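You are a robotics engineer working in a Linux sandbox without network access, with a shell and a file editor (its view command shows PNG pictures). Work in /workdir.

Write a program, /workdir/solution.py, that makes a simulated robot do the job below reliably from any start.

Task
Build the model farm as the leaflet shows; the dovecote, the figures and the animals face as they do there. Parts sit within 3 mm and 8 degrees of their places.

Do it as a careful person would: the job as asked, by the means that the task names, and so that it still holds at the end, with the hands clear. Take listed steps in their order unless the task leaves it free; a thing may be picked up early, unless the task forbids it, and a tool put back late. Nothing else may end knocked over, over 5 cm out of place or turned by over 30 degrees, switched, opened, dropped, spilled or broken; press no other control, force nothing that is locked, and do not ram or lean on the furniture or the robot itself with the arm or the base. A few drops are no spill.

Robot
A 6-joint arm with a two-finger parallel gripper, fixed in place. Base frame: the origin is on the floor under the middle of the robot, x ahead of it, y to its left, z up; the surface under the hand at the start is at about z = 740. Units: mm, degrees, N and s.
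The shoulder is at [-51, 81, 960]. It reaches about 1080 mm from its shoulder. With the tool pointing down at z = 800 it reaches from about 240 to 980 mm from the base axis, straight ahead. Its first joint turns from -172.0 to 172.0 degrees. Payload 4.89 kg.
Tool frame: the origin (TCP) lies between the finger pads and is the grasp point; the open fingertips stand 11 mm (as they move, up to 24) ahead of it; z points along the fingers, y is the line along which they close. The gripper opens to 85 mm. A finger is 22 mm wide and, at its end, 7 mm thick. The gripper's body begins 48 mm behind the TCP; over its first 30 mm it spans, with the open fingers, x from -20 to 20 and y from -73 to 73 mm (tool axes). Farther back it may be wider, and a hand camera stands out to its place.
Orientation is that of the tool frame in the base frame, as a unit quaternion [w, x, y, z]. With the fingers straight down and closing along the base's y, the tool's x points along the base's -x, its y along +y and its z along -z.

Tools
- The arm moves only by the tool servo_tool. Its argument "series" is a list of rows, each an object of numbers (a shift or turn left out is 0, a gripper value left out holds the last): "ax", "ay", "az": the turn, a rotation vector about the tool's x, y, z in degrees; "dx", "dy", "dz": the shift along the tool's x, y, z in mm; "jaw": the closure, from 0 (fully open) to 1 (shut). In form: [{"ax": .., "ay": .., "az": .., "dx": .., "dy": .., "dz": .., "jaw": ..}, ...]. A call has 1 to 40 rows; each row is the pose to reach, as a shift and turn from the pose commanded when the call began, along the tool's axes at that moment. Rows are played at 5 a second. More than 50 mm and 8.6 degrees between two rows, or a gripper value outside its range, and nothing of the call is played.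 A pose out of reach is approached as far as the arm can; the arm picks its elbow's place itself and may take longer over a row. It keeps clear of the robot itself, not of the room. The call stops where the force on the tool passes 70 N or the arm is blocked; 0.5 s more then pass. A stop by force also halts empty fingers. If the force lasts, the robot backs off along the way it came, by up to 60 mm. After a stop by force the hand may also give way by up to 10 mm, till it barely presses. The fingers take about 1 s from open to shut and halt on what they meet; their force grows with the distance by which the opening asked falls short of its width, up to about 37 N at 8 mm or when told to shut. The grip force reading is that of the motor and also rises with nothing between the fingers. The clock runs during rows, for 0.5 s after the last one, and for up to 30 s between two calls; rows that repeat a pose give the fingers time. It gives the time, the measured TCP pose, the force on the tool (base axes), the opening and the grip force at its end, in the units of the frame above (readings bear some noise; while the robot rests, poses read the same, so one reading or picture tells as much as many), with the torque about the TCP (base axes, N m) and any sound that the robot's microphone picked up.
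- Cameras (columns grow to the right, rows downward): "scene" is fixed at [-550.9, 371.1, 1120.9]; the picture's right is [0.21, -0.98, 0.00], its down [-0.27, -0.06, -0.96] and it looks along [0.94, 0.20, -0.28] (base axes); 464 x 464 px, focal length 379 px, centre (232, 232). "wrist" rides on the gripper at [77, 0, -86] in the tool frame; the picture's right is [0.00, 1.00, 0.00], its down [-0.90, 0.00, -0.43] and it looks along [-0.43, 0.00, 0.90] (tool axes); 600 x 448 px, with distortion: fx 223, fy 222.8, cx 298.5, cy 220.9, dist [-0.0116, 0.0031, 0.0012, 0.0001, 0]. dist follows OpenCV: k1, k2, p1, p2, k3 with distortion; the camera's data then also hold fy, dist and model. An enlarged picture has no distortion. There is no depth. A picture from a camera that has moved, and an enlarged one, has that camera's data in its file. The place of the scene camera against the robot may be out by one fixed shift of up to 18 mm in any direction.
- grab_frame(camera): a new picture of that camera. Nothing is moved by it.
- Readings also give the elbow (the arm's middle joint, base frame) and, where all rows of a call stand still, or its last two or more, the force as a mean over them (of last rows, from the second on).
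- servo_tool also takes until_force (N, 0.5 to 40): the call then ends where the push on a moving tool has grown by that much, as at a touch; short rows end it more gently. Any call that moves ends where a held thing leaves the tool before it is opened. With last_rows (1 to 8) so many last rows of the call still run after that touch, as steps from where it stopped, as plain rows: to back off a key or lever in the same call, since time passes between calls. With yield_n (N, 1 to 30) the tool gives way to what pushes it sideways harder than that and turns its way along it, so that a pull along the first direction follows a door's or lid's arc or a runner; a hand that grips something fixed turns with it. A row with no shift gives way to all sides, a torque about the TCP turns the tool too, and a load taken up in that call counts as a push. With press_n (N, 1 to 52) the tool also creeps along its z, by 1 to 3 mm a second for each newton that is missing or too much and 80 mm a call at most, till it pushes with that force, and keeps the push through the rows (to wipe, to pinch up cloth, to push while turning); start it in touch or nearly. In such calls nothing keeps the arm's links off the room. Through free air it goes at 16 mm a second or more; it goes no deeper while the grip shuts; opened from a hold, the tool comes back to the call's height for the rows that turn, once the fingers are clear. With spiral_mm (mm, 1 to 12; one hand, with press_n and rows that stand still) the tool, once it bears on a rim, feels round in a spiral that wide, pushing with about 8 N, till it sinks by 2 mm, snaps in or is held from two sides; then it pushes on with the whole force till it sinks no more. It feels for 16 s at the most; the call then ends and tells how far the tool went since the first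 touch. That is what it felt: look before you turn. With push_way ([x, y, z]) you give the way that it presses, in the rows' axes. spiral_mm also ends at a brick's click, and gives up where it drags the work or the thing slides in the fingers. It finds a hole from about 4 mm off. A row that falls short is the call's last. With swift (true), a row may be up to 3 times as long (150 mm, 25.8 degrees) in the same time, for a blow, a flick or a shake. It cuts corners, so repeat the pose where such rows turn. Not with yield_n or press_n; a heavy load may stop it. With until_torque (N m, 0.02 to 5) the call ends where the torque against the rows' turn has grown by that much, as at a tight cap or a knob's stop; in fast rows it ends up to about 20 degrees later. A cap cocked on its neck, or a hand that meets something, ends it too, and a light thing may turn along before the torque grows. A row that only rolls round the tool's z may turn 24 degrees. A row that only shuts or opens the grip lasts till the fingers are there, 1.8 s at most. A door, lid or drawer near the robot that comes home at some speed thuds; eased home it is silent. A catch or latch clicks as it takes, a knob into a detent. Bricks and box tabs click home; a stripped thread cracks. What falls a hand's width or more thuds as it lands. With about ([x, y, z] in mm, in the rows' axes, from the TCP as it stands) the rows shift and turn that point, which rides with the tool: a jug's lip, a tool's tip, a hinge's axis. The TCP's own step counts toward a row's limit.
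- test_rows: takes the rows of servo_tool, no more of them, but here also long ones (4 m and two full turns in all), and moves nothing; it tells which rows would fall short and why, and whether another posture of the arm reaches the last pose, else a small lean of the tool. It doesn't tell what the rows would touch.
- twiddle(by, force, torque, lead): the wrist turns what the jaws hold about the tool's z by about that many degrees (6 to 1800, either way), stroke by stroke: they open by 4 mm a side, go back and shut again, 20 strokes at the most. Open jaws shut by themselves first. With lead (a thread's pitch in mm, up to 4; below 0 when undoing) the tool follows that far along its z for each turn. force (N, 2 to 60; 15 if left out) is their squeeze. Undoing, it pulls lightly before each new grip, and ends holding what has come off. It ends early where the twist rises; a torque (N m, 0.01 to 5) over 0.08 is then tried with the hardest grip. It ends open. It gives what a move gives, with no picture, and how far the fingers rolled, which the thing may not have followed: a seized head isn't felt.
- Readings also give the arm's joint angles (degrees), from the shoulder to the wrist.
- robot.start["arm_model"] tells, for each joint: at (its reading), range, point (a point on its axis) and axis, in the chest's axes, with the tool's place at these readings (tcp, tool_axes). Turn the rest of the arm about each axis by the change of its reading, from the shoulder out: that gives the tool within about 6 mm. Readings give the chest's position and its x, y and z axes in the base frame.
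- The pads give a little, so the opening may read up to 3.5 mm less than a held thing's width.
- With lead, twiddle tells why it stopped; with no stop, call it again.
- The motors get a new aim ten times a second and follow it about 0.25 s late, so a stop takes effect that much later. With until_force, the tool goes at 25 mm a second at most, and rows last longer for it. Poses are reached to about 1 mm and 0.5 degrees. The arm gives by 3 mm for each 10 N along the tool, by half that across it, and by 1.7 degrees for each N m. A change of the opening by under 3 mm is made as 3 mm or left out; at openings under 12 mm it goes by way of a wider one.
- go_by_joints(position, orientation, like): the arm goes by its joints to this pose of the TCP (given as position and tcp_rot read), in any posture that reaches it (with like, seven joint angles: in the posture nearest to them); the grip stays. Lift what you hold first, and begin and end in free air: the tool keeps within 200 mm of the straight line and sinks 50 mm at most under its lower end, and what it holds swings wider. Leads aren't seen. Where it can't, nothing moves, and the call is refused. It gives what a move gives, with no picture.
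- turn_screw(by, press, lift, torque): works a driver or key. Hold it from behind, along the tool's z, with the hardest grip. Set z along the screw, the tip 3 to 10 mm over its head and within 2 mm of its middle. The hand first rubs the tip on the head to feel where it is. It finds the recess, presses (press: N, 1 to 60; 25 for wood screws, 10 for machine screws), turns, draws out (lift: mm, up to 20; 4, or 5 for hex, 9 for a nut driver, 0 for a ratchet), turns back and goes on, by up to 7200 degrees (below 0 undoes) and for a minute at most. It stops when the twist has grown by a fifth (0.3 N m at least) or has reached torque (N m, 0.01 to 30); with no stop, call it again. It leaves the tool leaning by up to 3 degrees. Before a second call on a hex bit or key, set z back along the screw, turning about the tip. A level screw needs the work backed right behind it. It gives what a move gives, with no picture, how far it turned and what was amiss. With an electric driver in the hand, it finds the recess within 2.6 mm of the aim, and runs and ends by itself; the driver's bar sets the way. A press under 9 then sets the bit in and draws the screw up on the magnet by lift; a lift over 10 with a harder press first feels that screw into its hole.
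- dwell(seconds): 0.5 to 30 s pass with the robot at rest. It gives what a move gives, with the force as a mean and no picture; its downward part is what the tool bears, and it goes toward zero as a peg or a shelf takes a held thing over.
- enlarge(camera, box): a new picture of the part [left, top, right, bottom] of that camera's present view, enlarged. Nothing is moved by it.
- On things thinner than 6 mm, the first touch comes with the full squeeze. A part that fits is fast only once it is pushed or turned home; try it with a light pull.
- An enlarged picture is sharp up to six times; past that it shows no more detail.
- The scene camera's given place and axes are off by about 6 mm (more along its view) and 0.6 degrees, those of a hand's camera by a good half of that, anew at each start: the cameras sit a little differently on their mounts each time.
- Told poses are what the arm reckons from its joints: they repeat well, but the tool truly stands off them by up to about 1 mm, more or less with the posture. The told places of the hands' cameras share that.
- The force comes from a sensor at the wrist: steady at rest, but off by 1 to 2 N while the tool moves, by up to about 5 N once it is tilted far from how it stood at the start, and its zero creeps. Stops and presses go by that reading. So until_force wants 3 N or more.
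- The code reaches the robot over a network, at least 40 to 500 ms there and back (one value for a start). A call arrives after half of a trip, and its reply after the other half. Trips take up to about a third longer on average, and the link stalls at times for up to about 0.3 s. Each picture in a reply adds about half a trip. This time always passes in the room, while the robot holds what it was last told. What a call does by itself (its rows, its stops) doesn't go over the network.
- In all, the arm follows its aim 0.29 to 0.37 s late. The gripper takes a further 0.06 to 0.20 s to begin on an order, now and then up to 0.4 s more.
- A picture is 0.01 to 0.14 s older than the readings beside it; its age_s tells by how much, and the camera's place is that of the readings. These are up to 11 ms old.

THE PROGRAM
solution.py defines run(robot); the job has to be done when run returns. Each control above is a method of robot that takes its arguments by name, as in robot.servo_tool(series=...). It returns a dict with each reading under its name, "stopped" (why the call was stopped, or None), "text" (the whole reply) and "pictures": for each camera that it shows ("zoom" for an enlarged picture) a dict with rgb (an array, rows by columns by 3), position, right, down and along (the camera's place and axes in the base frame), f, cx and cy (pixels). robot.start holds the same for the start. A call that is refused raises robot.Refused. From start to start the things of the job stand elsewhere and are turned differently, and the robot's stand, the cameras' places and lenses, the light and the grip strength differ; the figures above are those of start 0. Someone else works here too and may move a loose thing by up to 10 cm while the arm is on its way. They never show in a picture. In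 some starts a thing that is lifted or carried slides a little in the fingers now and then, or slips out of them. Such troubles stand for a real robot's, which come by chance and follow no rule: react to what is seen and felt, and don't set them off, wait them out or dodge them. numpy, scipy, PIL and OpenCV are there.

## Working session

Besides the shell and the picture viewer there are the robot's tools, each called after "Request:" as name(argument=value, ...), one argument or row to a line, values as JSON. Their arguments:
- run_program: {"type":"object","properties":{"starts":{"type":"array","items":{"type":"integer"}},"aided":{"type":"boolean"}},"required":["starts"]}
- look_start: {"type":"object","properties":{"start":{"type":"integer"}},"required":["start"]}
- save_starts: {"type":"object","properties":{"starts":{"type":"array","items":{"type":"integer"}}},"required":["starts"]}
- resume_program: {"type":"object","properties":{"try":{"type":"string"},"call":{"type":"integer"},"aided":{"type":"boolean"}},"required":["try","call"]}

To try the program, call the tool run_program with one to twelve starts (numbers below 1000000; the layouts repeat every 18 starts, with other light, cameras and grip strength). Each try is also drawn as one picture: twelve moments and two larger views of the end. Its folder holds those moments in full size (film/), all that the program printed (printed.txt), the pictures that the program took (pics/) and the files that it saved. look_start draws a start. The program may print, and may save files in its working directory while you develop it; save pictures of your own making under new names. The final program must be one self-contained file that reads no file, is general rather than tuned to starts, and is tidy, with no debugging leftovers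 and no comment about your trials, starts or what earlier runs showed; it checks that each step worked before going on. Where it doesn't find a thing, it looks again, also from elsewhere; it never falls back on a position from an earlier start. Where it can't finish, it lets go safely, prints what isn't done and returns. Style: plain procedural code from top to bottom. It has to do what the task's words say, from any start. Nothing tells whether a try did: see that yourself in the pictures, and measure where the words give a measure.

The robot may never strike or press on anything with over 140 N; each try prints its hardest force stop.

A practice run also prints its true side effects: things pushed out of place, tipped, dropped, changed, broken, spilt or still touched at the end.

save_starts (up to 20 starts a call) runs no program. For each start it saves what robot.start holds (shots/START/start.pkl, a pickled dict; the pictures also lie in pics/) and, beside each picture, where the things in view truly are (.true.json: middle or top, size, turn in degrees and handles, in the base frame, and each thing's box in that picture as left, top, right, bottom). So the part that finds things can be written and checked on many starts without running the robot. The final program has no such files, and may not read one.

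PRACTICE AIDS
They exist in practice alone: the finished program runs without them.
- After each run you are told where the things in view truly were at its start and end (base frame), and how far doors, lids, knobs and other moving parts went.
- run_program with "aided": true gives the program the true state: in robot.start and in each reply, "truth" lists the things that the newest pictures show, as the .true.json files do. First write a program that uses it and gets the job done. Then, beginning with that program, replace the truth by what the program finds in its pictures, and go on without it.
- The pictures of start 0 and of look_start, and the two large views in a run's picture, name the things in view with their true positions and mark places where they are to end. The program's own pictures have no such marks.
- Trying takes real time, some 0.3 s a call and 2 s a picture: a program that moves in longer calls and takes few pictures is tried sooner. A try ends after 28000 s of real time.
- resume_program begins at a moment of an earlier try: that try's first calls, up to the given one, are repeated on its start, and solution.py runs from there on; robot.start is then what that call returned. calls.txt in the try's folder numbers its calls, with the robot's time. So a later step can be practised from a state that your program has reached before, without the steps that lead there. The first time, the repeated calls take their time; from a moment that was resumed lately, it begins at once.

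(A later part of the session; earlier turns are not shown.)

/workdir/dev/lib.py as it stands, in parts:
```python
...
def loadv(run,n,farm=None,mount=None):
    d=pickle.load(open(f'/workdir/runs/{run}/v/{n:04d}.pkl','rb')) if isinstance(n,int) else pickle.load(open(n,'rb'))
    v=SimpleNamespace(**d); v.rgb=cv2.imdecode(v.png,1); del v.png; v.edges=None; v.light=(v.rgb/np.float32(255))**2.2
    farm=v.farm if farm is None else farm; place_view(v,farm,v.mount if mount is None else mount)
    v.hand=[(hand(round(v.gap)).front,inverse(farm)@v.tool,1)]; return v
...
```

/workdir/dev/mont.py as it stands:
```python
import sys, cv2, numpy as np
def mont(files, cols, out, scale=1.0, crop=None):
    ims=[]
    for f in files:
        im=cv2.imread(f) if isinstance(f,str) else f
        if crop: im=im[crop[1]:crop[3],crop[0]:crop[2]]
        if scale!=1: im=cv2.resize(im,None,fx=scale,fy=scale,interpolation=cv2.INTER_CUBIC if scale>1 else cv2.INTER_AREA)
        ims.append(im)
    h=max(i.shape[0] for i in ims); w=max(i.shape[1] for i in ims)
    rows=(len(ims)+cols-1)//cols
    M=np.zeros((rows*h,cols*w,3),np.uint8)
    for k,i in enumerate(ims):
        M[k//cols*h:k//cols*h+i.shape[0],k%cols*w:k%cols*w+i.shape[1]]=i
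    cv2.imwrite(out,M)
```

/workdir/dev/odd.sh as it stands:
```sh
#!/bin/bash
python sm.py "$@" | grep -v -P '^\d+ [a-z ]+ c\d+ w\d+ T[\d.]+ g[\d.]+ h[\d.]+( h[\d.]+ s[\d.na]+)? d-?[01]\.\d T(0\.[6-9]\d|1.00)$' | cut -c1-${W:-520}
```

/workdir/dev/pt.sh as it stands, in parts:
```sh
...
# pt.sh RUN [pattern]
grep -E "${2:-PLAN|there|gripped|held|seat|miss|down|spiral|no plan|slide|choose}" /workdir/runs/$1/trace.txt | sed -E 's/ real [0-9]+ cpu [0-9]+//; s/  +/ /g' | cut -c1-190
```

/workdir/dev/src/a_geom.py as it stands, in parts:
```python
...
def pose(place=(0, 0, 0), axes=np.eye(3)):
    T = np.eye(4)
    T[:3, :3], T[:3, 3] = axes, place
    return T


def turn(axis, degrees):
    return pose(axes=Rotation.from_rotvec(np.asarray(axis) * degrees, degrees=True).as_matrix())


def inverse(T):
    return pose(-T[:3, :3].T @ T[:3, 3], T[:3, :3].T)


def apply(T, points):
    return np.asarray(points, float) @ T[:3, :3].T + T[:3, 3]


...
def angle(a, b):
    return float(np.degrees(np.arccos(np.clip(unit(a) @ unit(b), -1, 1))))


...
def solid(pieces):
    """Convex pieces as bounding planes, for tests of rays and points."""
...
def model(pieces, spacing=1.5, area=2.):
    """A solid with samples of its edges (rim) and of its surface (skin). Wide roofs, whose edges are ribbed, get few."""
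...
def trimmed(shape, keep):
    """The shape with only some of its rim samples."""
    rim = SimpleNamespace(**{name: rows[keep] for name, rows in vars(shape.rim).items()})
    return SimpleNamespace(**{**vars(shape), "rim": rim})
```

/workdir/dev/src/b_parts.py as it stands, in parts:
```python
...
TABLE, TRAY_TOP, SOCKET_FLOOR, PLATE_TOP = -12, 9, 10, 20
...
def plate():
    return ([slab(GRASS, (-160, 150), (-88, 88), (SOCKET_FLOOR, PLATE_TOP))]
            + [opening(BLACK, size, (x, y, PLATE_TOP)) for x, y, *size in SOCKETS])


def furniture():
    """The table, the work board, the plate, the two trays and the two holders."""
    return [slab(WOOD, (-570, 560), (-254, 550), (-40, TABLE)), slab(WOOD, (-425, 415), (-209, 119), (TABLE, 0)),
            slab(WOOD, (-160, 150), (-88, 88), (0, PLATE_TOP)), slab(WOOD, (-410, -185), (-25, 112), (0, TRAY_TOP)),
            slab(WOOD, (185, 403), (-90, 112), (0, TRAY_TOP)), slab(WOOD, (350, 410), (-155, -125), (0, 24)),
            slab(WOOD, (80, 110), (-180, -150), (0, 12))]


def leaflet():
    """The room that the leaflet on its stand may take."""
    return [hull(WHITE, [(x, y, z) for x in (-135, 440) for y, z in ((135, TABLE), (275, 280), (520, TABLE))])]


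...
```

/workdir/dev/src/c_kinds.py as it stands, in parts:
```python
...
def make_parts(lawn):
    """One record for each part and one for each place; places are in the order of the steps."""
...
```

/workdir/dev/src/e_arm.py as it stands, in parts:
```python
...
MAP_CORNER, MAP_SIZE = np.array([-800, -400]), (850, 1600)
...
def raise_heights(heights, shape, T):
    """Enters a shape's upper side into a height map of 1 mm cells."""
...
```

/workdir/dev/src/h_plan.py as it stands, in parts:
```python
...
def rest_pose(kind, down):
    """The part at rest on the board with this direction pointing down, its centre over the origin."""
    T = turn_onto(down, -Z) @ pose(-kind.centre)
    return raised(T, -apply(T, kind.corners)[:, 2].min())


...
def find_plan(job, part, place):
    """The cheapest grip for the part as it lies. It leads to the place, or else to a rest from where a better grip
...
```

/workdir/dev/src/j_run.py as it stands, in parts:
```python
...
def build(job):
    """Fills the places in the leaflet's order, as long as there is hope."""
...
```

View /workdir/dev/m1.png

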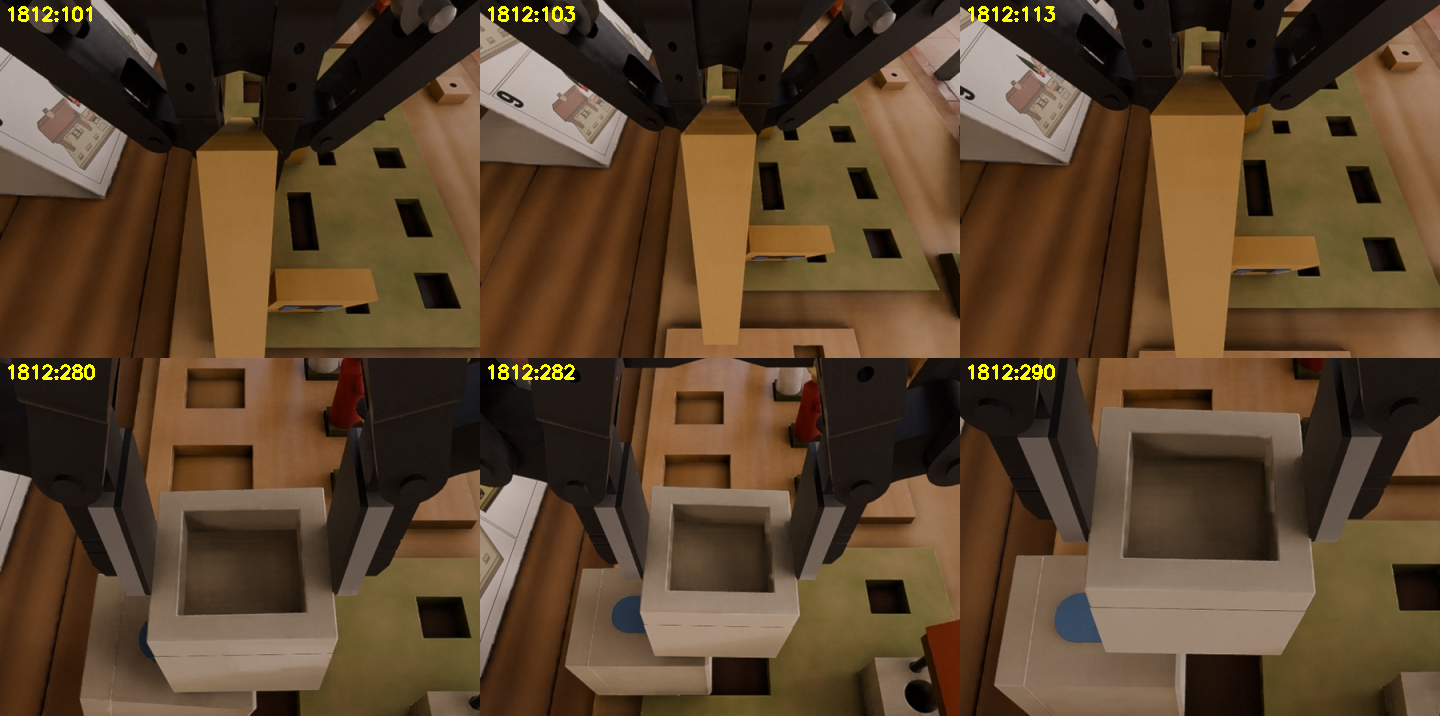

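```bash
cd /workdir/dev; R=$(ls /workdir/runs | grep -E '^02[23]'); python hc.py $R | cut -c1-700; cat src/g_search.py
```

```text
022_start1804 barn roof#190[1, 0, 2]t-0 canopy#235[-1, 0, 3]t2 canopy#237[-1, -1, 3]t2
022_start1806 short wall#78[0, 0, 2]t-0 short wall#80[0, 1, 2]t-1 short wall#196[0, 0, 2]t-0 finial#406[0, 0, -1]t4 finial#408[0, 0, 0]t4 cypress#437[0, 0, 3]t-0 cypress#439[0, 0, 3]t-0
022_start1807 post#129[0, 0, 2]t1 post#145[0, 0, 2]t0 donkey#159[2, 0, 2]t3 donkey#161[2, 0, 3]t3 donkey#167[5, 0, 4]t9 donkey#169[5, 1, 3]t7 donkey#210[5, 1, 3]t7 donkey#212[4, 1, 2]t-5 beam#225[-1, 0, 2]t-0 beam#227[-1, 0, 2]t-0 barn roof#240[-1, 0, 8]t-0 barn roof#242[0, 0, 8]t0 barn roof#248[-1, 0, 7]t1 barn roof#250[-1, 0, 8]t0 barn roof#291[-1, 0, 7]t1 barn roof#293[-1, 0, 8]t-1 barn roof#334[-1, -1, 7]t-1 barn roof#362[1, 0, 2]t-0 barn roof#364[2, 0, 2]t-0 dovecote foot#392[1, 1, 2]t-0 dovecote foot#394[1, 0, 2]t-0 canopy#408[0, 1, 0]t2 dovecote loft#423[-1, 0, 2]t-0 dovecote loft#425[-1, 0, 2]t1 dovecote roof#439[1, 0, 5]t-0 dovecote roof#441[1, 0, 4]t0 dovecote roof#447[1, 0, 5]t-0 
022_start1808 cypress#317[-2, 0, -2]t3 cypress#319[-2, 0, -2]t3
022_start1809 short wall#86[0, 0, 5]t1 short wall#88[0, 0, 5]t-1 short wall#120[0, 0, 8]t-0 short wall#122[-1, 0, 8]t-0 short wall#128[-1, 0, 8]t1 short wall#130[-1, 0, 8]t-0 short wall#171[-1, 0, 9]t-0 short wall#173[0, 1, 8]t-0 short wall#214[-1, 0, 8]t1 donkey#287[0, 0, 2]t2 donkey#289[-1, 0, 2]t-0 finial#459[-1, 0, 0]t5 finial#461[0, 0, 0]t5
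022_start1810 beam#161[-2, 0, -1]t-0 dovecote foot#206[-2, 0, -1]t-0 dovecote foot#208[-2, -1, -1]t0 canopy#222[-1, 0, -1]t2
023_start1807 short wall#72[0, -1, 2]t0 short wall#86[6, 1, 6]t1 short wall#88[6, 0, 5]t1 short wall#95[6, 1, 5]t1 short wall#97[6, 0, 5]t1 short wall#140[5, 1, 5]t1 short wall#142[6, 0, 6]t1 short wall#185[6, 0, 5]t1 short wall#187[6, 1, 6]t1 short wall#227[5, -1, 6]t-1 short wall#239[1, 0, 2]t1 short wall#241[1, 0, 2]t1 long wall#255[0, 0, 2]t-0 long wall#257[0, 0, 2]t-0 donkey#304[0, 0, 2]t1 barn roof#335[1, -1, 2]t-0 well#348[1, 0, 2]t-0 well#350[1, 0, 2]t-0 canopy#381[2, 0, 1]t2 canopy#383[2, -1, 1]t-0 dovecote loft#398[1, 0, 2]t0 dovecote roof#411[1, 1, 2]t-0 finial#426[1, -1, 2]t1 cypress#442[1, 0, 6]t-0 cypress#444[0, 1, 5]t-0 cypress#452[0, 0, 5]t-0 cypress#454[1, 1, 5]t0 cypress#49
023_start1810 long wall#100[-2, 0, -1]t-0 donkey#146[-2, -1, -1]t1 donkey#148[-2, 0, -1]t1 dovecote foot#208[-2, -1, 0]t0 canopy#221[-1, 1, 0]t2 dovecote loft#244[-2, 0, -1]t-0 finial#276[0, 1, -1]t2
023_start1811 short wall#85[0, -1, -2]t-0 canopy#263[-1, 0, 0]t2
023_start1812 long wall#101[23, 0, 0]t38 long wall#103[24, 0, -4]t36 long wall#111[24, 0, -4]t36 long wall#113[24, 0, -4]t36 barn roof#197[1, 0, 0]t3 barn roof#199[1, 1, -1]t3 well#212[-1, 0, 2]t2 well#214[0, 0, 2]t2 well#222[-1, 0, 2]t2 well#224[0, 1, 2]t1 dovecote loft#280[0, -1, 29]t3 dovecote loft#282[-1, 0, 27]t3 dovecote loft#290[0, 1, 27]t3 dovecote loft#292[0, 1, 28]t2 dovecote loft#300[-1, 1, 27]t4 dovecote loft#302[0, 1, 28]t2 dovecote loft#345[0, 1, 28]t4 dovecote loft#347[0, 1, 27]t2 dovecote loft#387[0, 1, 27]t3 dovecote loft#506[0, 0, 6]t-0
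023_start1813 canopy#220[1, 0, 1]t2 finial#265[-1, 0, -1]t3 finial#267[-1, 0, 0]t2 cypress#281[-1, 0, 0]t2
023_start1815


# ------------------------------------------------------------------------------------------------------------ search

# Colours as logarithms against the plate's green: brightness and its spread; then for red and for blue against green
# the mean, its change with brightness and the spread.
COLOURS = [(OCHRE, -.01, .31, .15, -.21, .023, -.11, .56, .057), (TILE, -.23, .40, .43, -.24, .070, .08, .18, .059),
           (WALNUT, -.68, .25, .24, .03, .042, .04, -.10, .080), (WALNUT, -.32, .25, .15, -.27, .027, .18, .31, .045),
           (STONE, .13, .27, .02, -.14, .026, .21, .18, .039), (RECESS, -.15, .35, .04, -.05, .030, .18, .10, .043),
           (BRASS, -.27, .34, .20, -.25, .041, -.23, .60, .199), (LEAF, -.25, .34, -.23, .02, .072, .07, .05, .046),
           (MOSS, -.41, .32, -.01, -.02, .038, .05, .01, .071), (GREY, -.02, .27, .01, -.14, .028, .28, .15, .044),
           (WHITE, .24, .27, -.01, -.19, .041, .26, .20, .054), (BLACK, -.60, .35, 0, 0, .052, .26, .01, .079),
           (BLUE, .02, .24, -.24, .09, .087, .49, -.08, .082), (RED, -.30, .37, .56, -.41, .157, .20, .11, .080),
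           (CLOAK, -.42, .32, .17, -.04, .032, .14, .04, .046), (STRAW, .13, .25, .09, -.23, .037, .10, .27, .071),
           (LILAC, .22, .20, .02, -.19, .042, .56, -.34, .122), (GRASS, -.01, .15, 0, 0, .020, 0, .13, .030),
           (WOOD, -.09, .21, .17, -.21, .030, .06, .19, .060), (WOOD, -.42, .18, .20, -.09, .026, .01, -.04, .053)]
BLANK = 64 ** 3
WEIGHTS = np.array([.2, 1])  # of colours and edges


def colour_table(views):
    """For each material and colour code: the log odds that the colour shows this material and not the bare ground."""
    lawn = np.array([(x, y, PLATE_TOP) for x in range(-145, 145, 10) for y in (-80, -35, -22)])
    pixels = [project(view, lawn) for view in views]
    green = np.median(np.vstack([sample(view.rgb, p[None])[0][in_frame(view, p)] for view, p in zip(views, pixels)]), 0)
    r, g, b = np.log((np.indices((64, 64, 64)).reshape(3, -1).T * 4 + 42) / (green + 40)).T
    likely = np.zeros((WOOD + 1, BLANK), np.float32)
    for material, bright, spread0, red, slope1, spread1, blue, slope2, spread2 in COLOURS:
        light = (r + g + b) / 3 - bright
        misfit = ((light / spread0) ** 2 + ((r - g - red - slope1 * light) / spread1) ** 2
                  + ((b - g - blue - slope2 * light) / spread2) ** 2)
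        likely[material] += (1 + misfit / 6) ** -4.5 / (spread0 * spread1 * spread2)
    return np.pad(np.clip(np.log(likely / (.5 * likely[WOOD] + .3 * likely[GRASS] + 4)), -2, 2), ((0, 0), (0, 1)))


def obstacles(job, without=None):
    """All known things but one part, as in_sight() takes them."""
    return [(job.furniture, np.eye(4), -.1)] + [(part.kind.shape, part.pose, .5) for part in job.parts
                                                if part is not without and part.pose is not None]


def stroke(direction, half):
    """A small picture of a line through its middle."""
    x, y = np.meshgrid(*[np.arange(-half, half + 1)] * 2)
    across, along = y * np.cos(direction) - x * np.sin(direction), x * np.cos(direction) + y * np.sin(direction)
    return (np.maximum(1 - np.abs(across), 0) * (np.abs(along) <= half + .3)).astype(np.float32)


def edge_maps(rgb):
    """For eight directions: each pixel's distance from a crisp edge that runs that way. Also the edges' density."""
    logs = np.log(rgb + np.float32(45))
    ways = np.arange(8, dtype=np.float32) * np.pi / 8
    slopes = []
    for blur in (1.1, 3.5):
        dx, dy = (cv2.Sobel(cv2.GaussianBlur(logs, (0, 0), blur), -1, 1 - k, k) / 8 for k in (0, 1))
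        across = [cv2.filter2D(dy * np.cos(a) - dx * np.sin(a), -1, stroke(a, 3) / stroke(a, 3).sum()) for a in ways]
        slopes.append(np.sqrt([cv2.transform(slope ** 2, np.ones((1, 3))) for slope in across]))
    fine, coarse = slopes
    crisp = (fine - coarse > max(.007, 4 * np.percentile(fine[:, ::5, ::5], 25))) & (fine > .85 * fine.max(0))
    edges = crisp & [slope >= cv2.dilate(slope, np.uint8(stroke(a + np.pi / 2, 2) > .4)) for a, slope in zip(ways, fine)]
    maps = np.array([cv2.distanceTransform(np.uint8(~edge), cv2.DIST_L2, 3) for edge in edges])
    return np.minimum(maps * 4, 255).astype(np.uint8), cv2.GaussianBlur(np.float32(np.any(edges, 0)), (0, 0), 7)


def prepare(job, views, covers):
    """Gives each view its edge maps and a colour code for each pixel. The furniture's edges are left blank, and so is
    what the hand or one of the covers may fill."""
    for view in views:
        if view.edges is None:
            view.edges, view.density = edge_maps(view.rgb)
        r, g, b = (cv2.GaussianBlur(view.rgb, (0, 0), .8) >> 2).astype(np.int32).transpose(2, 0, 1)
        view.codes = np.ascontiguousarray(r << 12 | g << 6 | b)
        blank = np.zeros(r.shape, np.uint8)
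        blank.put(pixel_numbers(view, project(view, job.seams)), 1)
        for shape, T, _ in covers + view.hand + [(job.leaflet, np.eye(4), 0)]:
            for corners in shape.corners:
                pixels = np.clip(project(view, apply(T, corners)), -9999, 9999).round().astype(np.int32)
                cv2.fillConvexPoly(blank, cv2.convexHull(pixels), 1)
        view.codes[cv2.dilate(blank, np.ones((5, 5), np.uint8)) > 0] = BLANK
        view.codes[[0, -1]] = view.codes[:, [0, -1]] = BLANK


def pixel_numbers(view, pixels):
    pixels = np.clip(pixels + .5, 0, view.size - 1).astype(np.int32)
    return pixels[..., 1] * view.size[0] + pixels[..., 0]


def likeness(job, kind, poses, views, count=SPOTS, reach=2.):
    """For each pose: the mean log odds of the colours where the part would show in the prepared views, and the share
    of its edges that have an edge within reach."""
    skin, rim = kind.shape.skin, kind.shape.rim
    middles = spread(poses, kind.centre[None])[:, 0]
    totals, weights = np.zeros((2, len(poses))), np.full((2, len(poses)), .03 * count)
    for view in views:
        near = np.flatnonzero(in_frame(view, project(view, middles)))
        sights = (np.einsum("pji,pj->pi", poses[near, :3, :3], view.eye - middles[near]) @ SIGHTS.T).argmax(1)
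        points = spread(poses[near], skin.at[:count])
        weight = kind.showing[sights, :count] * (points[..., 2] > job.ground.take(cells(points)) - 1)
        codes = view.codes.take(pixel_numbers(view, project(view, points)))
        totals[0, near] += (weight * job.colours[skin.material[:count], codes]).sum(1)
        weights[0, near] += weight.sum(1)
        lines = kind.lines[sights, :count]
        pixels = project(view, spread(poses[near], rim.at[lines]))
        along = project(view, spread(poses[near], (rim.at + rim.way)[lines])) - pixels
        numbers = pixel_numbers(view, pixels)
        ways = np.rint(np.arctan2(along[..., 1], along[..., 0]) * 8 / np.pi).astype(np.int32) % 8
        scale = view.f / np.linalg.norm(middles[near] - view.eye, axis=1, keepdims=True)
        misses = view.edges.take(ways * view.codes.size + numbers) / (4 * reach * scale)
        weight = np.where(view.codes.take(numbers) == BLANK, 0, 1)
        totals[1, near] += (weight / (1 + misses ** 2)).sum(1)
        weights[1, near] += .25 * count + .75 * weight.sum(1)
    return totals / weights


def views_of(kind, T, views):
    return [view for view in views if in_frame(view, project(view, apply(T, kind.centre)), 5)]


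def judge(job, kind, T, views, others, **options):
    """Fits a pose to the prepared views. Gives a merit from edges and colours, and the pose."""
    views = views_of(kind, T, views)
    T, shares = fit_pose(kind.shape, T, views, others, **options)
    if np.isnan(shares).all():
        return -1., T
    return np.nanmean(shares) + .2 * likeness(job, kind, T[None], views)[0, 0], T


def settle(job, kind, fit, views, others):
    """Lays a fitted pose level if it nearly is and the views agree."""
    merit, T = fit
    down = min(kind.lies @ T[:3, :3].T, key=lambda way: way[2])
    if angle(down, -Z) > 12:
        return fit
    middle = apply(T, kind.centre)
    T = pose(middle) @ turn_onto(down, -Z) @ pose(-middle) @ T
    sink = headroom([job.heights], T[None], kind.cloud)[0, 0]
    level = judge(job, kind, raised(T, -sink) if abs(sink) < 5 else T, views, others,
                  reaches=(2, 1.2, .8), slack=(3, 3, .05 if abs(sink) < 5 else 1, .01, .01, 5))
    return level if level[0] > merit - (.15 if angle(down, -Z) < 3 else .07) else fit


def true_facing(kind, T, views, others):
    """Of the quarter turns of a pose, the one that the part's one-sided marks bear out best."""
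    if kind.marks is None:
        return T
    poses = [T @ turn(Z, yaw) for yaw in (0, 90, 180, 270)]
    merits = np.array([10., 0, 0, 0])
    for (number, U), view in itertools.product(enumerate(poses), views):
        chosen = outline(kind.marks, U, view, others + view.hand)[0]
        if len(chosen) > 3:
            rim = kind.marks.rim
            pixels, normals, scale = edge_frames(view, apply(U, rim.at[chosen]), rim.way[chosen] @ U[:3, :3].T)
            offset, contrast = find_edges(view, pixels, normals, max(1.5, 1.2 * scale.mean()))
            merits[number] += ((np.abs(offset) < np.maximum(1, .6 * scale)) * np.clip(contrast / .06 - .15, 0, 1) - .3).sum()
    return poses[merits.argmax()]


def lower(job, kind, poses):
    """Lets each pose down till the part touches what lies below."""
    poses[:, 2, 3] -= headroom([job.heights], poses, kind.cloud[:len(kind.corners) + 70])[0]
    return poses


def tumble(kind, count):
    """Random ways in which the part may lie, some of them leaning."""
    leans = RANDOM.normal(size=(count, 3)) * (14, 14, 0) * (RANDOM.random((count, 1)) < .35)
    yaws = RANDOM.uniform(0, 360, (count, 1)) * Z
    poses = np.array([turn_onto(down, -Z) for down in kind.lies])
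    poses = poses[RANDOM.integers(len(poses), size=count) * (RANDOM.random(count) < .8)]
    poses[:, :3, :3] = (Rotation.from_rotvec(leans, degrees=True) * Rotation.from_rotvec(yaws, degrees=True)).as_matrix() @ poses[:, :3, :3]
    return poses


def scatter(job, kind, views, region, count):
    """Random resting poses that put some spot of the part where the views show edges and its colour."""
    x, y = (a.ravel() for a in np.meshgrid(*[np.arange(low, high, 5.) for low, high in region]))
    ground = np.c_[x, y, job.heights.take(cells(np.c_[x, y]))]
    points = np.vstack([ground + Z * height for height in (6, 18, 36)])
    spots = RANDOM.integers(SPOTS, size=count)
    materials, numbers = np.unique(kind.shape.skin.material[spots], return_inverse=True)
    total, seen = np.zeros((len(materials), len(points))), np.ones(len(points))
    for view in views:
        pixels = pixel_numbers(view, project(view, points))
        shown = np.flatnonzero(view.codes.take(pixels) != BLANK)
        total[:, shown] += (job.colours[materials[:, None], view.codes.take(pixels[shown])]
                            + 20 * np.minimum(view.density.take(pixels[shown]), .1) - 1)
        seen[shown] += 1
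    poses = tumble(kind, count)
    poses[:, :3, 3] = -np.einsum("pij,pj->pi", poses[:, :3, :3], kind.shape.skin.at[spots])
    for number, chance in enumerate(np.exp(2.5 * (total + 1) / seen) * (seen > 1)):
        poses[numbers == number, :3, 3] += RANDOM.choice(points, (numbers == number).sum(), p=chance / chance.sum())
    return lower(job, kind, poses)


def jiggle(kind, poses, size):
    """Random changes of the poses: mostly small, now and then a quarter or half turn or a wholly new way to lie."""
    count = len(poses)
    sizes = size * RANDOM.choice((.3, .6, 1), (count, 1))
    turns = RANDOM.normal(size=(count, 3)) * sizes * 50 / np.maximum(np.ptp(kind.corners, axis=0)[[[1, 0, 0], [2, 2, 1]]].max(0) / 2, 12)
    turns = np.einsum("pij,pj->pi", poses[:, :3, :3], turns)
    turns[RANDOM.random(count) < .5, :2] = 0
    flips = np.eye(3)[RANDOM.integers(3, size=count)] * RANDOM.choice((0, 90, 180, 270), (count, 1), p=(.85, .04, .07, .04))
    moved = poses.copy()
    moved[:, :3, :3] = (Rotation.from_rotvec(turns, degrees=True).as_matrix() @ poses[:, :3, :3]
                        @ Rotation.from_rotvec(flips, degrees=True).as_matrix())
    fresh = RANDOM.random(count) < size / 30
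    moved[fresh, :3, :3] = tumble(kind, fresh.sum())[:, :3, :3]
    moved[:, :3, 3] += (poses - moved)[:, :3, :3] @ kind.shape.middle + RANDOM.normal(size=(count, 3)) * sizes
    return moved


def distance(kind, T, U):
    """How far the part's corners move from one pose to the other, at the most; poses that look alike count as one."""
    return np.linalg.norm(spread(U @ np.array(kind.alike), kind.corners) - apply(T, kind.corners), axis=2).max(1).min()


def search(job, kind, views, region, effort):
    """Improves many random poses step by step; no place may take up more than a part of them. Gives the best few."""
    poses = scatter(job, kind, views, region, 6000 * effort)
    merits = WEIGHTS @ likeness(job, kind, poses, views, 30, 5)
    for keep, count, size, rounds in ((360, 30, 8, 3), (150, 45, 5, 4), (70, 80, 3, 5), (36, 150, 1.6, 5)):
        poses = poses[np.argsort(-merits)[:3000]]
        middles = spread(poses, kind.shape.middle[None])[:, 0]
        rivals = np.tril(cdist(middles, middles) < 35, -1).sum(1)
        poses = poses[rivals < keep * effort / 4][:keep * effort]
        for _ in range(rounds):
            tries = np.vstack([poses, lower(job, kind, jiggle(kind, np.tile(poses, (6, 1, 1)), size))])
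            merits = (WEIGHTS @ likeness(job, kind, tries, views, count, .8 + size * .4)).reshape(7, -1)
            poses, merits = tries[merits.argmax(0) * len(poses) + np.arange(len(poses))], merits.max(0)
    best = []
    for T in poses[np.argsort(-merits)]:
        if len(best) < 5 and all(distance(kind, T, U) > 6 for U in best):
            best.append(T)
    trace(job, "search", kind.name, likeness(job, kind, np.array(best), views, 200, 1.4).T.round(2).tolist())  # DEV
    return best


def overlaps(job, part, T):
    """Tells whether the part at this pose would be inside another part."""
    points = apply(T, part.kind.shape.skin.at[:150])
    return any((gaps(shape, apply(inverse(U), points)).min(1) < -1.5).mean() > .06
               or np.linalg.norm(apply(U, shape.middle) - apply(T, part.kind.shape.middle)) < 6
               for shape, U, _ in obstacles(job, part)[1:] if np.linalg.norm(U[:3, 3] - T[:3, 3]) < 170)


def borne(job, kind, T):
    """Tells whether the part at this pose touches known things on all sides of its centre, and so can rest there."""
    points = apply(T, kind.cloud)
    touching = (points - apply(T, kind.centre))[points[:, 2] < job.wide[1].take(cells(points)) + 3]
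    ways = np.array([apply(turn(Z, heading), X) for heading in range(0, 360, 30)])
    return len(touching) > 0 and (touching @ ways.T).max(0).min() > -8


def choose(job, part, guesses, views, least, **options):
    """Gives the part the best of the guessed poses, if the views bear it out; else a fair guess is kept as a hint."""
    others = obstacles(job, part)
    fits = [judge(job, part.kind, T, views, others, **options) for T in guesses]
    fits = sorted([fit for fit in fits if not overlaps(job, part, fit[1])],
                  key=lambda fit: -fit[0] - .15 * borne(job, part.kind, fit[1]))
    trace(job, "choose", part.kind.name, *[f"{m:.2f}{'' if borne(job, part.kind, T) else 'F'} {T[:3, 3].round()} t{angle(T[:3, 2], Z):.0f} y{np.degrees(np.arctan2(T[1, 0], T[0, 0])):.0f};" for m, T in fits])  # DEV
    if fits and fits[0][0] > least:
        part.pose = true_facing(part.kind, settle(job, part.kind, fits[0], views, others)[1], views, others)
    elif fits and fits[0][0] > .45 and part.last is None:
        part.last = fits[0][1]


def find_parts(job, views, region, effort=1, least=.7):
    """Looks for all lost parts in the views, large ones first: in their slots and places and where they were last,
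    if they have at least such a merit there, then anywhere in the region."""
    lost = sorted([part for part in job.parts if part.pose is None], key=lambda part: -len(part.kind.shape.skin.at))
    map_heights(job)
    prepare(job, views, [])
    for part in lost:
        slots = [pose((*slot, 0)) @ turn(Z, yaw) for slot in part.kind.slots for yaw in (0, 90, 180, 270)[:4 // len(part.kind.alike) + 1]]
        slots += [place.pose @ T for place in job.places if place.kind is part.kind and place.tries for T in part.kind.play]
        slots += [] if part.last is None else [part.last]
        slots = np.reshape([T for T in slots if not overlaps(job, part, T)], (-1, 4, 4))
        merits = WEIGHTS @ likeness(job, part.kind, slots, views)
        choose(job, part, slots[np.argsort(-merits)[:3]], views, least, reaches=(2, 1.2, .8), slack=(1, 1, .3, .7, .7, 2))
    for part in [part for part in lost if part.pose is None]:
        map_heights(job)
        prepare(job, views, obstacles(job)[1:])
        choose(job, part, search(job, part.kind, views, region, effort), views, .68, reaches=(3, 2, 1.2, .8))
    map_heights(job)
```

```bash
cd /workdir/dev; cat lib.py; cat t5.py | head -60
```

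```text
import glob, pickle, time, sys
for _f in sorted(glob.glob('/workdir/dev/src/[a-z]_*.py')):
    exec(compile(open(_f).read(),_f,'exec'))
from mont import mont
np.set_printoptions(suppress=True,linewidth=200,precision=2)
def trace(*a): pass
def draw(view,items,k=1,col=(0,255,0),crop=True,others=[]):
    im=cv2.resize(view.rgb.astype(np.uint8)[...,::-1],None,fx=k,fy=k,interpolation=cv2.INTER_CUBIC).copy(); allp=[]
    for shape,T in items:
        ch,c=outline(shape,T,view,others+view.hand,3000); p=(project(view,apply(T,shape.rim.at[ch]))+.5)*k-.5; allp.append(p)
        for q in p: cv2.circle(im,(int(q[0]*16),int(q[1]*16)),10,col,-1,cv2.LINE_AA,4)
    if crop and len(np.vstack(allp)):
        p=np.vstack(allp); a=np.maximum(p.min(0)-15,0).astype(int); b=(p.max(0)+15).astype(int); im=im[a[1]:b[1],a[0]:b[0]]
    return im[::-1,::-1].copy()
def fitbox(im,w,h):
    s=min(w/im.shape[1],h/im.shape[0]); return cv2.resize(im,None,fx=s,fy=s,interpolation=cv2.INTER_AREA if s<1 else cv2.INTER_CUBIC)
def loadv(run,n,farm=None,mount=None):
    d=pickle.load(open(f'/workdir/runs/{run}/v/{n:04d}.pkl','rb')) if isinstance(n,int) else pickle.load(open(n,'rb'))
    v=SimpleNamespace(**d); v.rgb=cv2.imdecode(v.png,1); del v.png; v.edges=None; v.light=(v.rgb/np.float32(255))**2.2
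    farm=v.farm if farm is None else farm; place_view(v,farm,v.mount if mount is None else mount)
    v.hand=[(hand(round(v.gap)).front,inverse(farm)@v.tool,1)]; return v
def allv(run,**k): return [loadv(run,f,**k) for f in sorted(glob.glob(f'/workdir/runs/{run}/v/*.pkl'))]
def survey(s):
    f,m=pickle.load(open('/workdir/dev/recal.pkl','rb'))[s]; vs=allv(f'013_start{s}' if s<9 else f'014_start{s}',farm=f,mount=m)
    for v in vs: v.farm,v.mount=f,m
    return vs
def ortho(vs,z,x0=-650,x1=650,y0=-300,y1=350,k=1.2):
    x,y=np.meshgrid(np.arange(x0,x1,1/k),np.arange(y1,y0,-1/k)); P=np.dstack([x,y,0*x+z]); st=[]
    for v in vs:
        p=project(v,P); c=sample(v.rgb,p).astype(np.float16); c[~in_frame(v,p)|((P-v.eye)@v.pose[:3,2]<10)]=np.nan; st.append(c)
    import warnings; warnings.simplefilter('ignore')
    im=np.nan_to_num(np.nanmean(np.array(st),0,dtype=np.float32)).astype(np.uint8)[...,::-1].copy()
    return im,lambda x,y:(int((x-x0)*k),int((y1-y)*k))
def fakejob(s,vs=None):
    vs=vs or survey(s); job=SimpleNamespace(farm=vs[6].farm,mount=vs[6].mount,ground=np.full(MAP_SIZE,TABLE,np.float32),furniture=solid(furniture()),shoulder=np.array([60,0,960.]))
    raise_heights(job.ground,solid(furniture()+leaflet()),np.eye(4)); job.lawn=model(plate(),area=1e4); job.lawn=trimmed(job.lawn,job.lawn.rim.at[:,2]>19); job.plate=np.eye(4); job.parts,job.places=make_parts(job.lawn)
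    for v in vs[:6]: place_view(v,job.farm,job.mount); v.hand=[(hand(round(v.gap)).front,inverse(job.farm)@v.tool,1)]
    rim=model(furniture()+plate()[1:],1.5,1e5).rim.at; job.leaflet=solid(leaflet()); job.seams=rim[(rim[:,2]>-13)&(rim[:,1]<200)]; job.colours=colour_table(vs[:6]); job.camera=inverse(vs[6].tool)@vs[6].told; job.tool=inverse(job.farm)@vs[6].tool; map_heights(job); return job
def against_truth(job,s):
    import tr; o=tr.origin(s); out=[]
    N={'long barn wall':long_wall,'short barn wall':short_wall,'barn post':post,'barn beam':beam,'barn roof':barn_roof,'dovecote foot':dovecote_foot,'dovecote loft':dovecote_loft,'dovecote roof':dovecote_roof,'brass finial':finial,'model well':well,'model cypress':cypress,'clay donkey':donkey}
    for t in tr.truth(s):
        b=canopy if 'canopy' in t['name'] else N.get(t['name'])
        if b is None: continue
        p=tr.W(t['centre'])-o; c=[(np.linalg.norm(apply(q.pose,q.kind.shape.middle)-p),q) for q in job.parts if q.kind.build is b and q.pose is not None]
        if not c: out.append(b.__name__+' MISSING'); continue
        d,q=min(c,key=lambda c:c[0]); dt=min(abs(angle((q.pose@A)[:3,2],Z)-t['tilt']) for A in q.kind.alike)
        dy=min(abs((np.degrees(np.arctan2((q.pose@A)[1,0],(q.pose@A)[0,0]))-t['yaw']-45+180)%360-180) for A in q.kind.alike) if t['tilt']<30 and b is not finial else 0
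        if d>(4.5 if b is donkey else 2.2) or dt>3 or dy>3: out.append(f'{b.__name__} d{d:.1f} dt{dt:.0f} dy{dy:.0f}')
    out+=[q.kind.name+' None' for q in job.parts if q.pose is None]
    return out
import os; os.environ['OMP_NUM_THREADS']=os.environ['OPENBLAS_NUM_THREADS']='1'
from lib import *
cv2.setNumThreads(1)
cal=pickle.load(open('recal.pkl','rb'))
job=SimpleNamespace(ground=np.full(MAP_SIZE,TABLE,np.float32),shoulder=np.array([60,0,960.]))
raise_heights(job.ground,solid(furniture()+leaflet()),np.eye(4)); job.lawn=model(plate(),area=1e4); job.lawn=trimmed(job.lawn,job.lawn.rim.at[:,2]>19); job.plate=np.eye(4); job.parts,job.places=make_parts(job.lawn)
_v=loadv('019_start0',sorted(glob.glob('../runs/019_start0/v/*.pkl'))[0]); job.camera=inverse(_v.tool)@_v.told
def desc(T):
    z=T[:3,2]; return f"lean{angle(z,-Z):.0f}@{np.degrees(np.arctan2(-z[1],-z[0])) if z[2]>-.999 else 0:.0f} cam{np.degrees(np.arctan2(T[1,0],T[0,0])):.0f}"
verbose='v' in sys.argv
for s in map(int,[a for a in sys.argv[1:] if a!='v']):
    job.farm=cal[s][0]; t0=time.time(); out=[]
    for p,T in zip(job.parts,pickle.load(open(f'ref/poses{s}.pkl','rb'))): p.pose=T; p.place=None
    for place in job.places:
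        part=[p for p in job.parts if p.kind is place.kind and p.place is None][0]
        for hop in range(5):
            t=time.time(); pl=find_plan(job,part,place)
            if pl is None: out.append(f'{part.kind.name} NONE'); break
            line=f"{part.kind.name} c{pl.cost:.1f} w{pl.width}+{pl.spare} at{pl.grip[:3,3].round()} pick {desc(part.pose@pl.grip)} put {desc(pl.goal@pl.grip)}"+('' if pl.final else f' REST{pl.goal[:2,3].round()} t{angle(pl.goal[:3,2],Z):.0f}')
            if verbose or pl.cost>9: out.append(line+(f' {time.time()-t:.1f}s' if verbose else ''))
            part.pose=pl.goal
            if pl.final: break
        part.pose=place.pose; part.place=place
    print(s,f'{time.time()-t0:.0f}s'); print('   '+'\n   '.join(out),flush=True)
```

```bash
cd /workdir/dev; cat > t23.py <<'E'
# every kind, from every way of lying, on the open board: how many grips to the place?
import os; os.environ['OMP_NUM_THREADS']=os.environ['OPENBLAS_NUM_THREADS']='1'
from lib import *
cv2.setNumThreads(1)
cal=pickle.load(open('recal.pkl','rb'))
job=SimpleNamespace(ground=np.full(MAP_SIZE,TABLE,np.float32),shoulder=np.array([60,0,960.]))
raise_heights(job.ground,solid(furniture()+leaflet()),np.eye(4)); job.lawn=model(plate(),area=1e4); job.lawn=trimmed(job.lawn,job.lawn.rim.at[:,2]>19); job.plate=np.eye(4); job.parts,job.places=make_parts(job.lawn)
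_v=loadv('019_start0',sorted(glob.glob('../runs/019_start0/v/*.pkl'))[0]); job.camera=inverse(_v.tool)@_v.told
job.farm=cal[int(sys.argv[1])][0]
only=sys.argv[2:]
for part,place in zip(job.parts,job.places):
    row=[]; seen=[]
    for down in (part.kind.lies if not only or part.kind.build.__name__ in only else []):
        if any(np.allclose(A[:3,:3]@down,d,atol=.15) for A in part.kind.alike for d in seen): continue
        seen.append(down)
        part.pose=pose((-150,-150,0))@turn(Z,40)@rest_pose(part.kind,down); n=0;cost=None
        while n<6:
            pl=find_plan(job,part,place)
            if pl is None: n=f'NONE{n}'; break
            cost=cost or pl.cost; n+=1; part.pose=pl.goal
            if pl.final: break
        row.append(f"{down.round(1).tolist()}:{n}" if isinstance(n,str) or n>2 else str(n))
    part.pose=place.pose
    if row: print(part.kind.name,*row,flush=True)
E
time python t23.py 0
```

```text
short wall 1 1 1 2
short wall 1 1 1 2
long wall 1 [0.0, -1.0, 0.0]:NONE0 1
post 1 1 2
post 1 1 2
donkey 1 2 2 1 [-0.2, -0.0, 1.0]:3 2
beam 1 2 1
barn roof 1 [0.0, -0.7, 0.7]:NONE0 [0.0, 0.0, 1.0]:NONE0 2 1
well 1 2 1 1
dovecote foot 1 2 2 1 1 2
canopy 1 1 2 1
dovecote loft 1 2 2 2 1 1 1 1 1 1
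dovecote roof 1 [-0.0, -0.8, 0.6]:NONE0 [0.0, -0.0, 1.0]:NONE0
finial 1 [-0.2, -1.0, 0.0]:NONE0 2 2
cypress 1 2 2 2 [0.0, -0.0, 1.0]:3
cypress 1 2 1 1 2
sheep 1 2 1 2 2 2 [0.7, 0.0, 0.7]:3
shepherd 1 2 1 1 2 2
flower seller 1 2 1 2 2 [-0.0, -0.0, 1.0]:3
hen keeper 1 2 1 2 1 2
real	1m56.242s
user	1m51.942s
sys	0m1.473s
```

```bash
cd /workdir/dev; python - <<'E'
from lib import *
parts,places=make_parts(model(plate(),area=1e4))
rows={}
for s in range(18):
    for p,T in zip(parts,pickle.load(open(f'ref/poses{s}.pkl','rb'))):
        a=angle(T[:3,2],Z)
        if a>5: rows.setdefault(p.kind.name,[]).append(f"{s}:{a:.0f}@z{apply(T,p.kind.centre)[2]:.0f}")
for k,v in rows.items(): print(k,*v)
for p in parts:
    if p.kind.build in(finial,dovecote_roof,barn_roof): print(p.kind.name,p.kind.centre,np.array(p.kind.lies).round(2).tolist()[:24],'rests',len(p.kind.rests))
E
grep -h "PLAN finial" /workdir/runs/02[123]*/trace.txt | sed -E 's/ real [0-9]+ cpu [0-9]+//; s/  +/ /g' | cut -c1-150
```

```text
short wall 0:90@z-5 0:90@z-5 4:90@z-6 4:90@z-6 7:90@z-6 8:90@z-5 9:90@z-6 9:90@z7 11:90@z-6
beam 0:20@z3 2:158@z4 3:90@z-3 4:180@z6 5:177@z5 13:180@z5 14:180@z5 16:180@z-5
canopy 0:56@z32 1:145@z3 2:78@z15 3:18@z27 4:80@z10 5:79@z9 6:78@z3 7:80@z9 8:94@z7 9:145@z2 10:80@z-3 11:145@z2 12:145@z2 13:77@z9 14:145@z2 16:145@z2 17:79@z-2
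donkey 14:91@z-3
barn roof [ 0.    0.   13.94] [[-0.0, -0.0, -1.0], [0.0, 0.0, -1.0], [0.0, -0.7, 0.72], [-0.0, 0.7, 0.72], [0.0, 0.0, 1.0], [-0.3, -0.0, 0.95], [0.3, -0.0, 0.95], [-1.0, -0.0, -0.0], [1.0, 0.0, 0.0]] rests 8
dovecote roof [-0.    0.   19.49] [[-0.0, -0.0, -1.0], [0.0, 0.0, -1.0], [-0.0, -0.81, 0.58], [-0.81, 0.0, 0.58], [-0.0, 0.81, 0.58], [0.81, -0.0, 0.58], [0.0, -0.0, 1.0]] rests 6
finial [-0.   -0.   17.48] [[-0.0, -0.0, -1.0], [-0.2, -0.98, 0.0], [-0.56, 0.83, 0.0], [0.98, -0.2, 0.0], [-0.83, -0.56, -0.0], [0.83, -0.56, 0.0], [0.56, -0.83, -0.0], [0.2, -0.98, -0.0], [-0.98, -0.2, -0.0], [0.98, 0.2, -0.0], [-0.2, 0.98, -0.0], [0.83, 0.56, -0.0], [-0.98, 0.2, 0.0], [0.2, 0.98, 0.0], [-0.56, -0.83, 0.0], [-0.83, 0.56, -0.0], [0.56, 0.83, 0.0], [0.0, 0.0, -1.0], [0.0, -0.0, 1.0]] rests 17
[618s] PLAN finial True 4.41 14 16 [-0. -0. 41.29] y [-0. -1. -0.] z [ 0. 0. -1.] from [ 137.84 -133.03 0. ] to [ 80. 45. 139.]
[748s] PLAN finial True 4.18 14 16 [-0. -0. 41.29] y [-0. -1. -0.] z [ 0. 0. -1.] from [ 74.96 -130.83 0. ] to [ 80. 45. 139.]
[653s] PLAN finial True 4.25 14 16 [-0. -0. 41.29] y [0. 1. 0.] z [ 0. 0. -1.] from [ 50.8 -136.28 0. ] to [ 79.63 44.33 138.99]
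[575s] PLAN finial True 4.62 14 16 [-0. -0. 41.29] y [0. 1. 0.] z [ 0. 0. -1.] from [ 70.77 -143.88 0. ] to [ 80. 45. 139.]
[662s] PLAN finial True 4.65 14 16 [-0. -0. 41.29] y [-0. -1. -0.] z [ 0. 0. -1.] from [-102.87 -138.02 0. ] to [ 81.11 45.03 139.01]
[600s] PLAN finial True 4.55 14 16 [-0.02 0. 41.29] y [-1. -0. -0.] z [ 0. -0. -1.] from [ 5.99 -114.87 0. ] to [ 80. 45. 139.]
[993s] PLAN finial True 4.34 14 16 [-0.04 -0.04 41.29] y [0.71 0.71 0. ] z [ 0. 0. -1.] from [ 25.17 -123.06 0. ] to [ 82.48 41.27 139. ]
[1487s] PLAN finial True 4.2 14 16 [-0. -0. 41.29] y [0. 1. 0.] z [ 0. 0. -1.] from [ 144.14 -151.5 0. ] to [ 79.66 44.63 138.99]
[612s] PLAN finial True 4.2 14 16 [-0. -0. 41.29] y [-0. -1. -0.] z [ 0. 0. -1.] from [ 192.89 -203.87 0. ] to [ 80. 45. 139.]
[1024s] PLAN finial True 4.35 14 16 [-0. -0. 41.29] y [-0. -1. -0.] z [ 0. 0. -1.] from [171.06 8.26 0. ] to [ 78.74 45.15 139.01]
[603s] PLAN finial True 4.59 14 16 [-0. -0. 41.29] y [-0. -1. -0.] z [ 0. 0. -1.] from [ 32.74 -118.76 0. ] to [ 80.31 41.63 139. ]
[932s] PLAN finial True 4.18 14 16 [-0. -0. 41.29] y [0. 1. 0.] z [ 0. 0. -1.] from [ 143.86 -151.52 -0. ] to [ 79.92 45.07 138.99]
[616s] PLAN finial True 4.46 14 16 [-0.04 -0.04 41.29] y [-0.71 -0.71 -0. ] z [ 0. 0. -1.] from [ 32.85 -118.8 -0. ] to [ 80. 45. 139.]
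[636s] PLAN finial True 4.32 14 16 [-0. -0. 41.29] y [-0. -1. -0.] z [ 0. 0. -1.] from [ -19. -163.87 -0. ] to [ 80. 45. 139.]
[577s] PLAN finial True 4.45 14 16 [-0. -0. 41.29] y [-0. -1. -0.] z [ 0. 0. -1.] from [-152.02 -197.72 0. ] to [ 80. 45. 139.]
[649s] PLAN finial True 4.4 14 16 [-0. -0. 41.29] y [0. 1. 0.] z [ 0. 0. -1.] from [ 101.66 -214.72 -12. ] to [ 80. 45. 139.]
```

```bash
cd /workdir/dev; W=640 ./odd.sh 023_start1807 023_start1810 023_start1811 023_start1813 023_start1815 | sed -E 's/( d[0-9.]+){6,}/ d...hops/g'
```

```text
== 023_start1807
100 short wall c1 w12 T0.99 g12.1 h1.00 h1.00 s0.78 d9.4 PR4.0 T1.00
160 short wall c19 w38 T0.85 g37.8 H#86:0.70>0.96[1,7,5d] h0.97 s0.72 d9.6 d16.3 GA6.3 h0.61 h0.62 s0.72 d...hops GA-0.2 h0.62 h0.63 s0.96 d...hops GA0.0 h0.65 h0.63 s0.94 d...hops h0.42
556 post c2 w14 T0.98 g14.0 h0.98 h0.89 s1.00 d7.6 PR-0.4 T0.93
593 post c2 w14 T0.97 g14.0 h0.98 h0.79 s0.95 d7.9 PR0.8 T0.97
667 beam c3 w18 T0.79 g17.9 H#317:0.76>0.97[0,3,-2d] h0.92 snan d-2.5 T0.87
781 dovecote foot c1 w48 T0.96 g48.0 h0.83 h0.90 s0.84 d7.2 PR-0.0 T0.96
972 cypress c10 w21 T0.90 g20.7 h0.77 H#444:0.79>1.00[-0,8,7d] snan d6.0 PR5.9 d13.6 GA3.6 h0.78 H#454:0.69>0.95[-0,-0,7d] s0.75 d...hops GA0.2 h0.72 H#499:0.75>1.00[-0,4,7d] s0.67 d...hops GA0.1 h0.89 H#544:0.62>0.98[-0,4,7d] s1.00 d...hops h0.65
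1311 cypress c10 w21 T0.90 g20.7 h0.84 H#600:0.64>0.95[0,4,7d] snan d6.2 d9.8 GA-0.2 h0.77 H#609:0.71>0.95[-0,4,-0d] snan d-2.7 T0.95
1452 shepherd c4 w19 T0.90 g19.1 h0.84 h0.87 s0.75 d1.7 PR1.7 T0.81
1489 flower seller c4 w14 T0.84 g13.3 h0.95 h0.95 s0.81 d8.0 PR-0.2 T0.74
1525 hen keeper c1 w19 T0.88 g19.1 h0.85 h0.91 s0.80 d8.8 PR0.1 T0.69 <1575 lost short wall 0.37 0.19> <short wall 0.28 [-134. 39. 10.] t0 y0> <short wall 0.56F [113. 90. 154.] t151 y0> <short wall 0.84 [-134. 39. 10.] t0 y1>
== 023_start1810
273 post c2 w14 T0.97 g14.0 h1.00 h0.96 s1.00 d1.9 PR-0.0 T0.90
492 canopy c21 w40 T0.98 g39.6 h0.99 h0.98 s1.00 d-0.1 T0.85 <note straighten 3.42 1.55> s0.86 T0.92
650 cypress c10 w21 T0.85 g21.1 H#290:0.64>0.96[0,4,-0d] h0.82 snan d-3.6 T0.89
702 cypress c5 w24 T0.93 g23.9 h0.83 h0.83 s1.00 d9.8 PR9.8 d10.0 GA0.0 h0.82 h0.78 s1.00 d0.4 T0.80
793 shepherd c4 w19 T0.91 g19.2 h0.90 h0.91 s0.96 d1.9 PR1.6 T0.83
== 023_start1811
149 short wall c14 w38 T0.86 g38.0 h0.82 h0.92 s0.92 d9.8 d9.6 GA-0.4 h0.82 h0.94 s0.88 d...hops T0.84
304 post c2 w14 T1.00 g14.0 h1.00 h0.92 s0.99 d5.6 PR-0.2 T0.96
432 well c2 w38 T0.98 g38.0 h0.97 h0.96 s0.99 d7.3 PR-0.3 T0.99
501 canopy HOP c27 w40 T0.95 g40.0 h0.90
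669 cypress c10 w21 T0.89 g21.2 h0.58 H#327:0.66>1.00[0,0,0d] snan d8.1 d10.2 GA0.2 h0.76 h0.99 snan d...hops T0.83
763 cypress c5 w24 T0.91 g23.9 h0.71 h0.75 s0.97 d8.2 PR-0.1 T0.86
799 sheep c2 w34 T0.95 g33.1 H#380:0.50>0.76[1,0,-5d] h0.77 s0.95 d8.8 PR3.5 T0.71
832 shepherd c3 w19 T0.89 g19.6 h0.86 h0.92 s0.86 d8.9 PR1.2 T0.73
== 023_start1813
727 shepherd c4 w19 T0.93 g19.1 H#325:0.57>0.95[1,4,2d] h0.95 s0.98 d2.6 PR2.3 d17.8 GA7.8 h0.85 h0.85 s0.96 d8.3 SP7.2 d10.3 GA0.3 h0.79 h0.82 s0.97 d...hops GA0.3 h0.75 h0.81 s0.97 d...hops h0.82
985 shepherd c3 w19 T0.71 g19.1 h0.85 h0.80 s0.88 d12.9 PR12.7 d12.9 GA2.9 h0.80 h0.79 s0.80 d9.8 SP8.8 d9.6 GA-0.4 h0.78 h0.78 s0.82 d...hops GA-0.5 h0.87 h0.76 s0.82 d...hops h0.84
1234 shepherd c5 w14 T0.68 g14.1 h0.79 h0.78 s0.81 d10.2 PR10.1 d9.8 GA-0.2 h0.79 h0.84 s0.82 d10.3 SP9.7 d10.1 GA0.1 h0.75 H#585:0.67>0.94[0,0,7d] s1.00 d4.4 PR0.8 T0.81
1350 hen keeper c1 w19 T0.88 g19.1 h0.80 h0.88 s0.98 d3.4 PR3.2 T0.77
== 023_start1815
293 post c2 w14 T1.00 g14.1 h1.00 h0.97 s0.87 d8.7 PR2.6 T0.99
486 dovecote foot c1 w48 T0.98 g48.0 h0.90 h0.83 s0.82 d8.3 PR0.2 T0.98
740 cypress c5 w24 T0.91 g24.0 h0.81 h0.82 s0.96 d8.9 PR0.2 T0.85
791 sheep c2 w34 T0.97 g33.2 h0.77 h0.77 s0.97 d7.3 PR1.4 T0.70
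```

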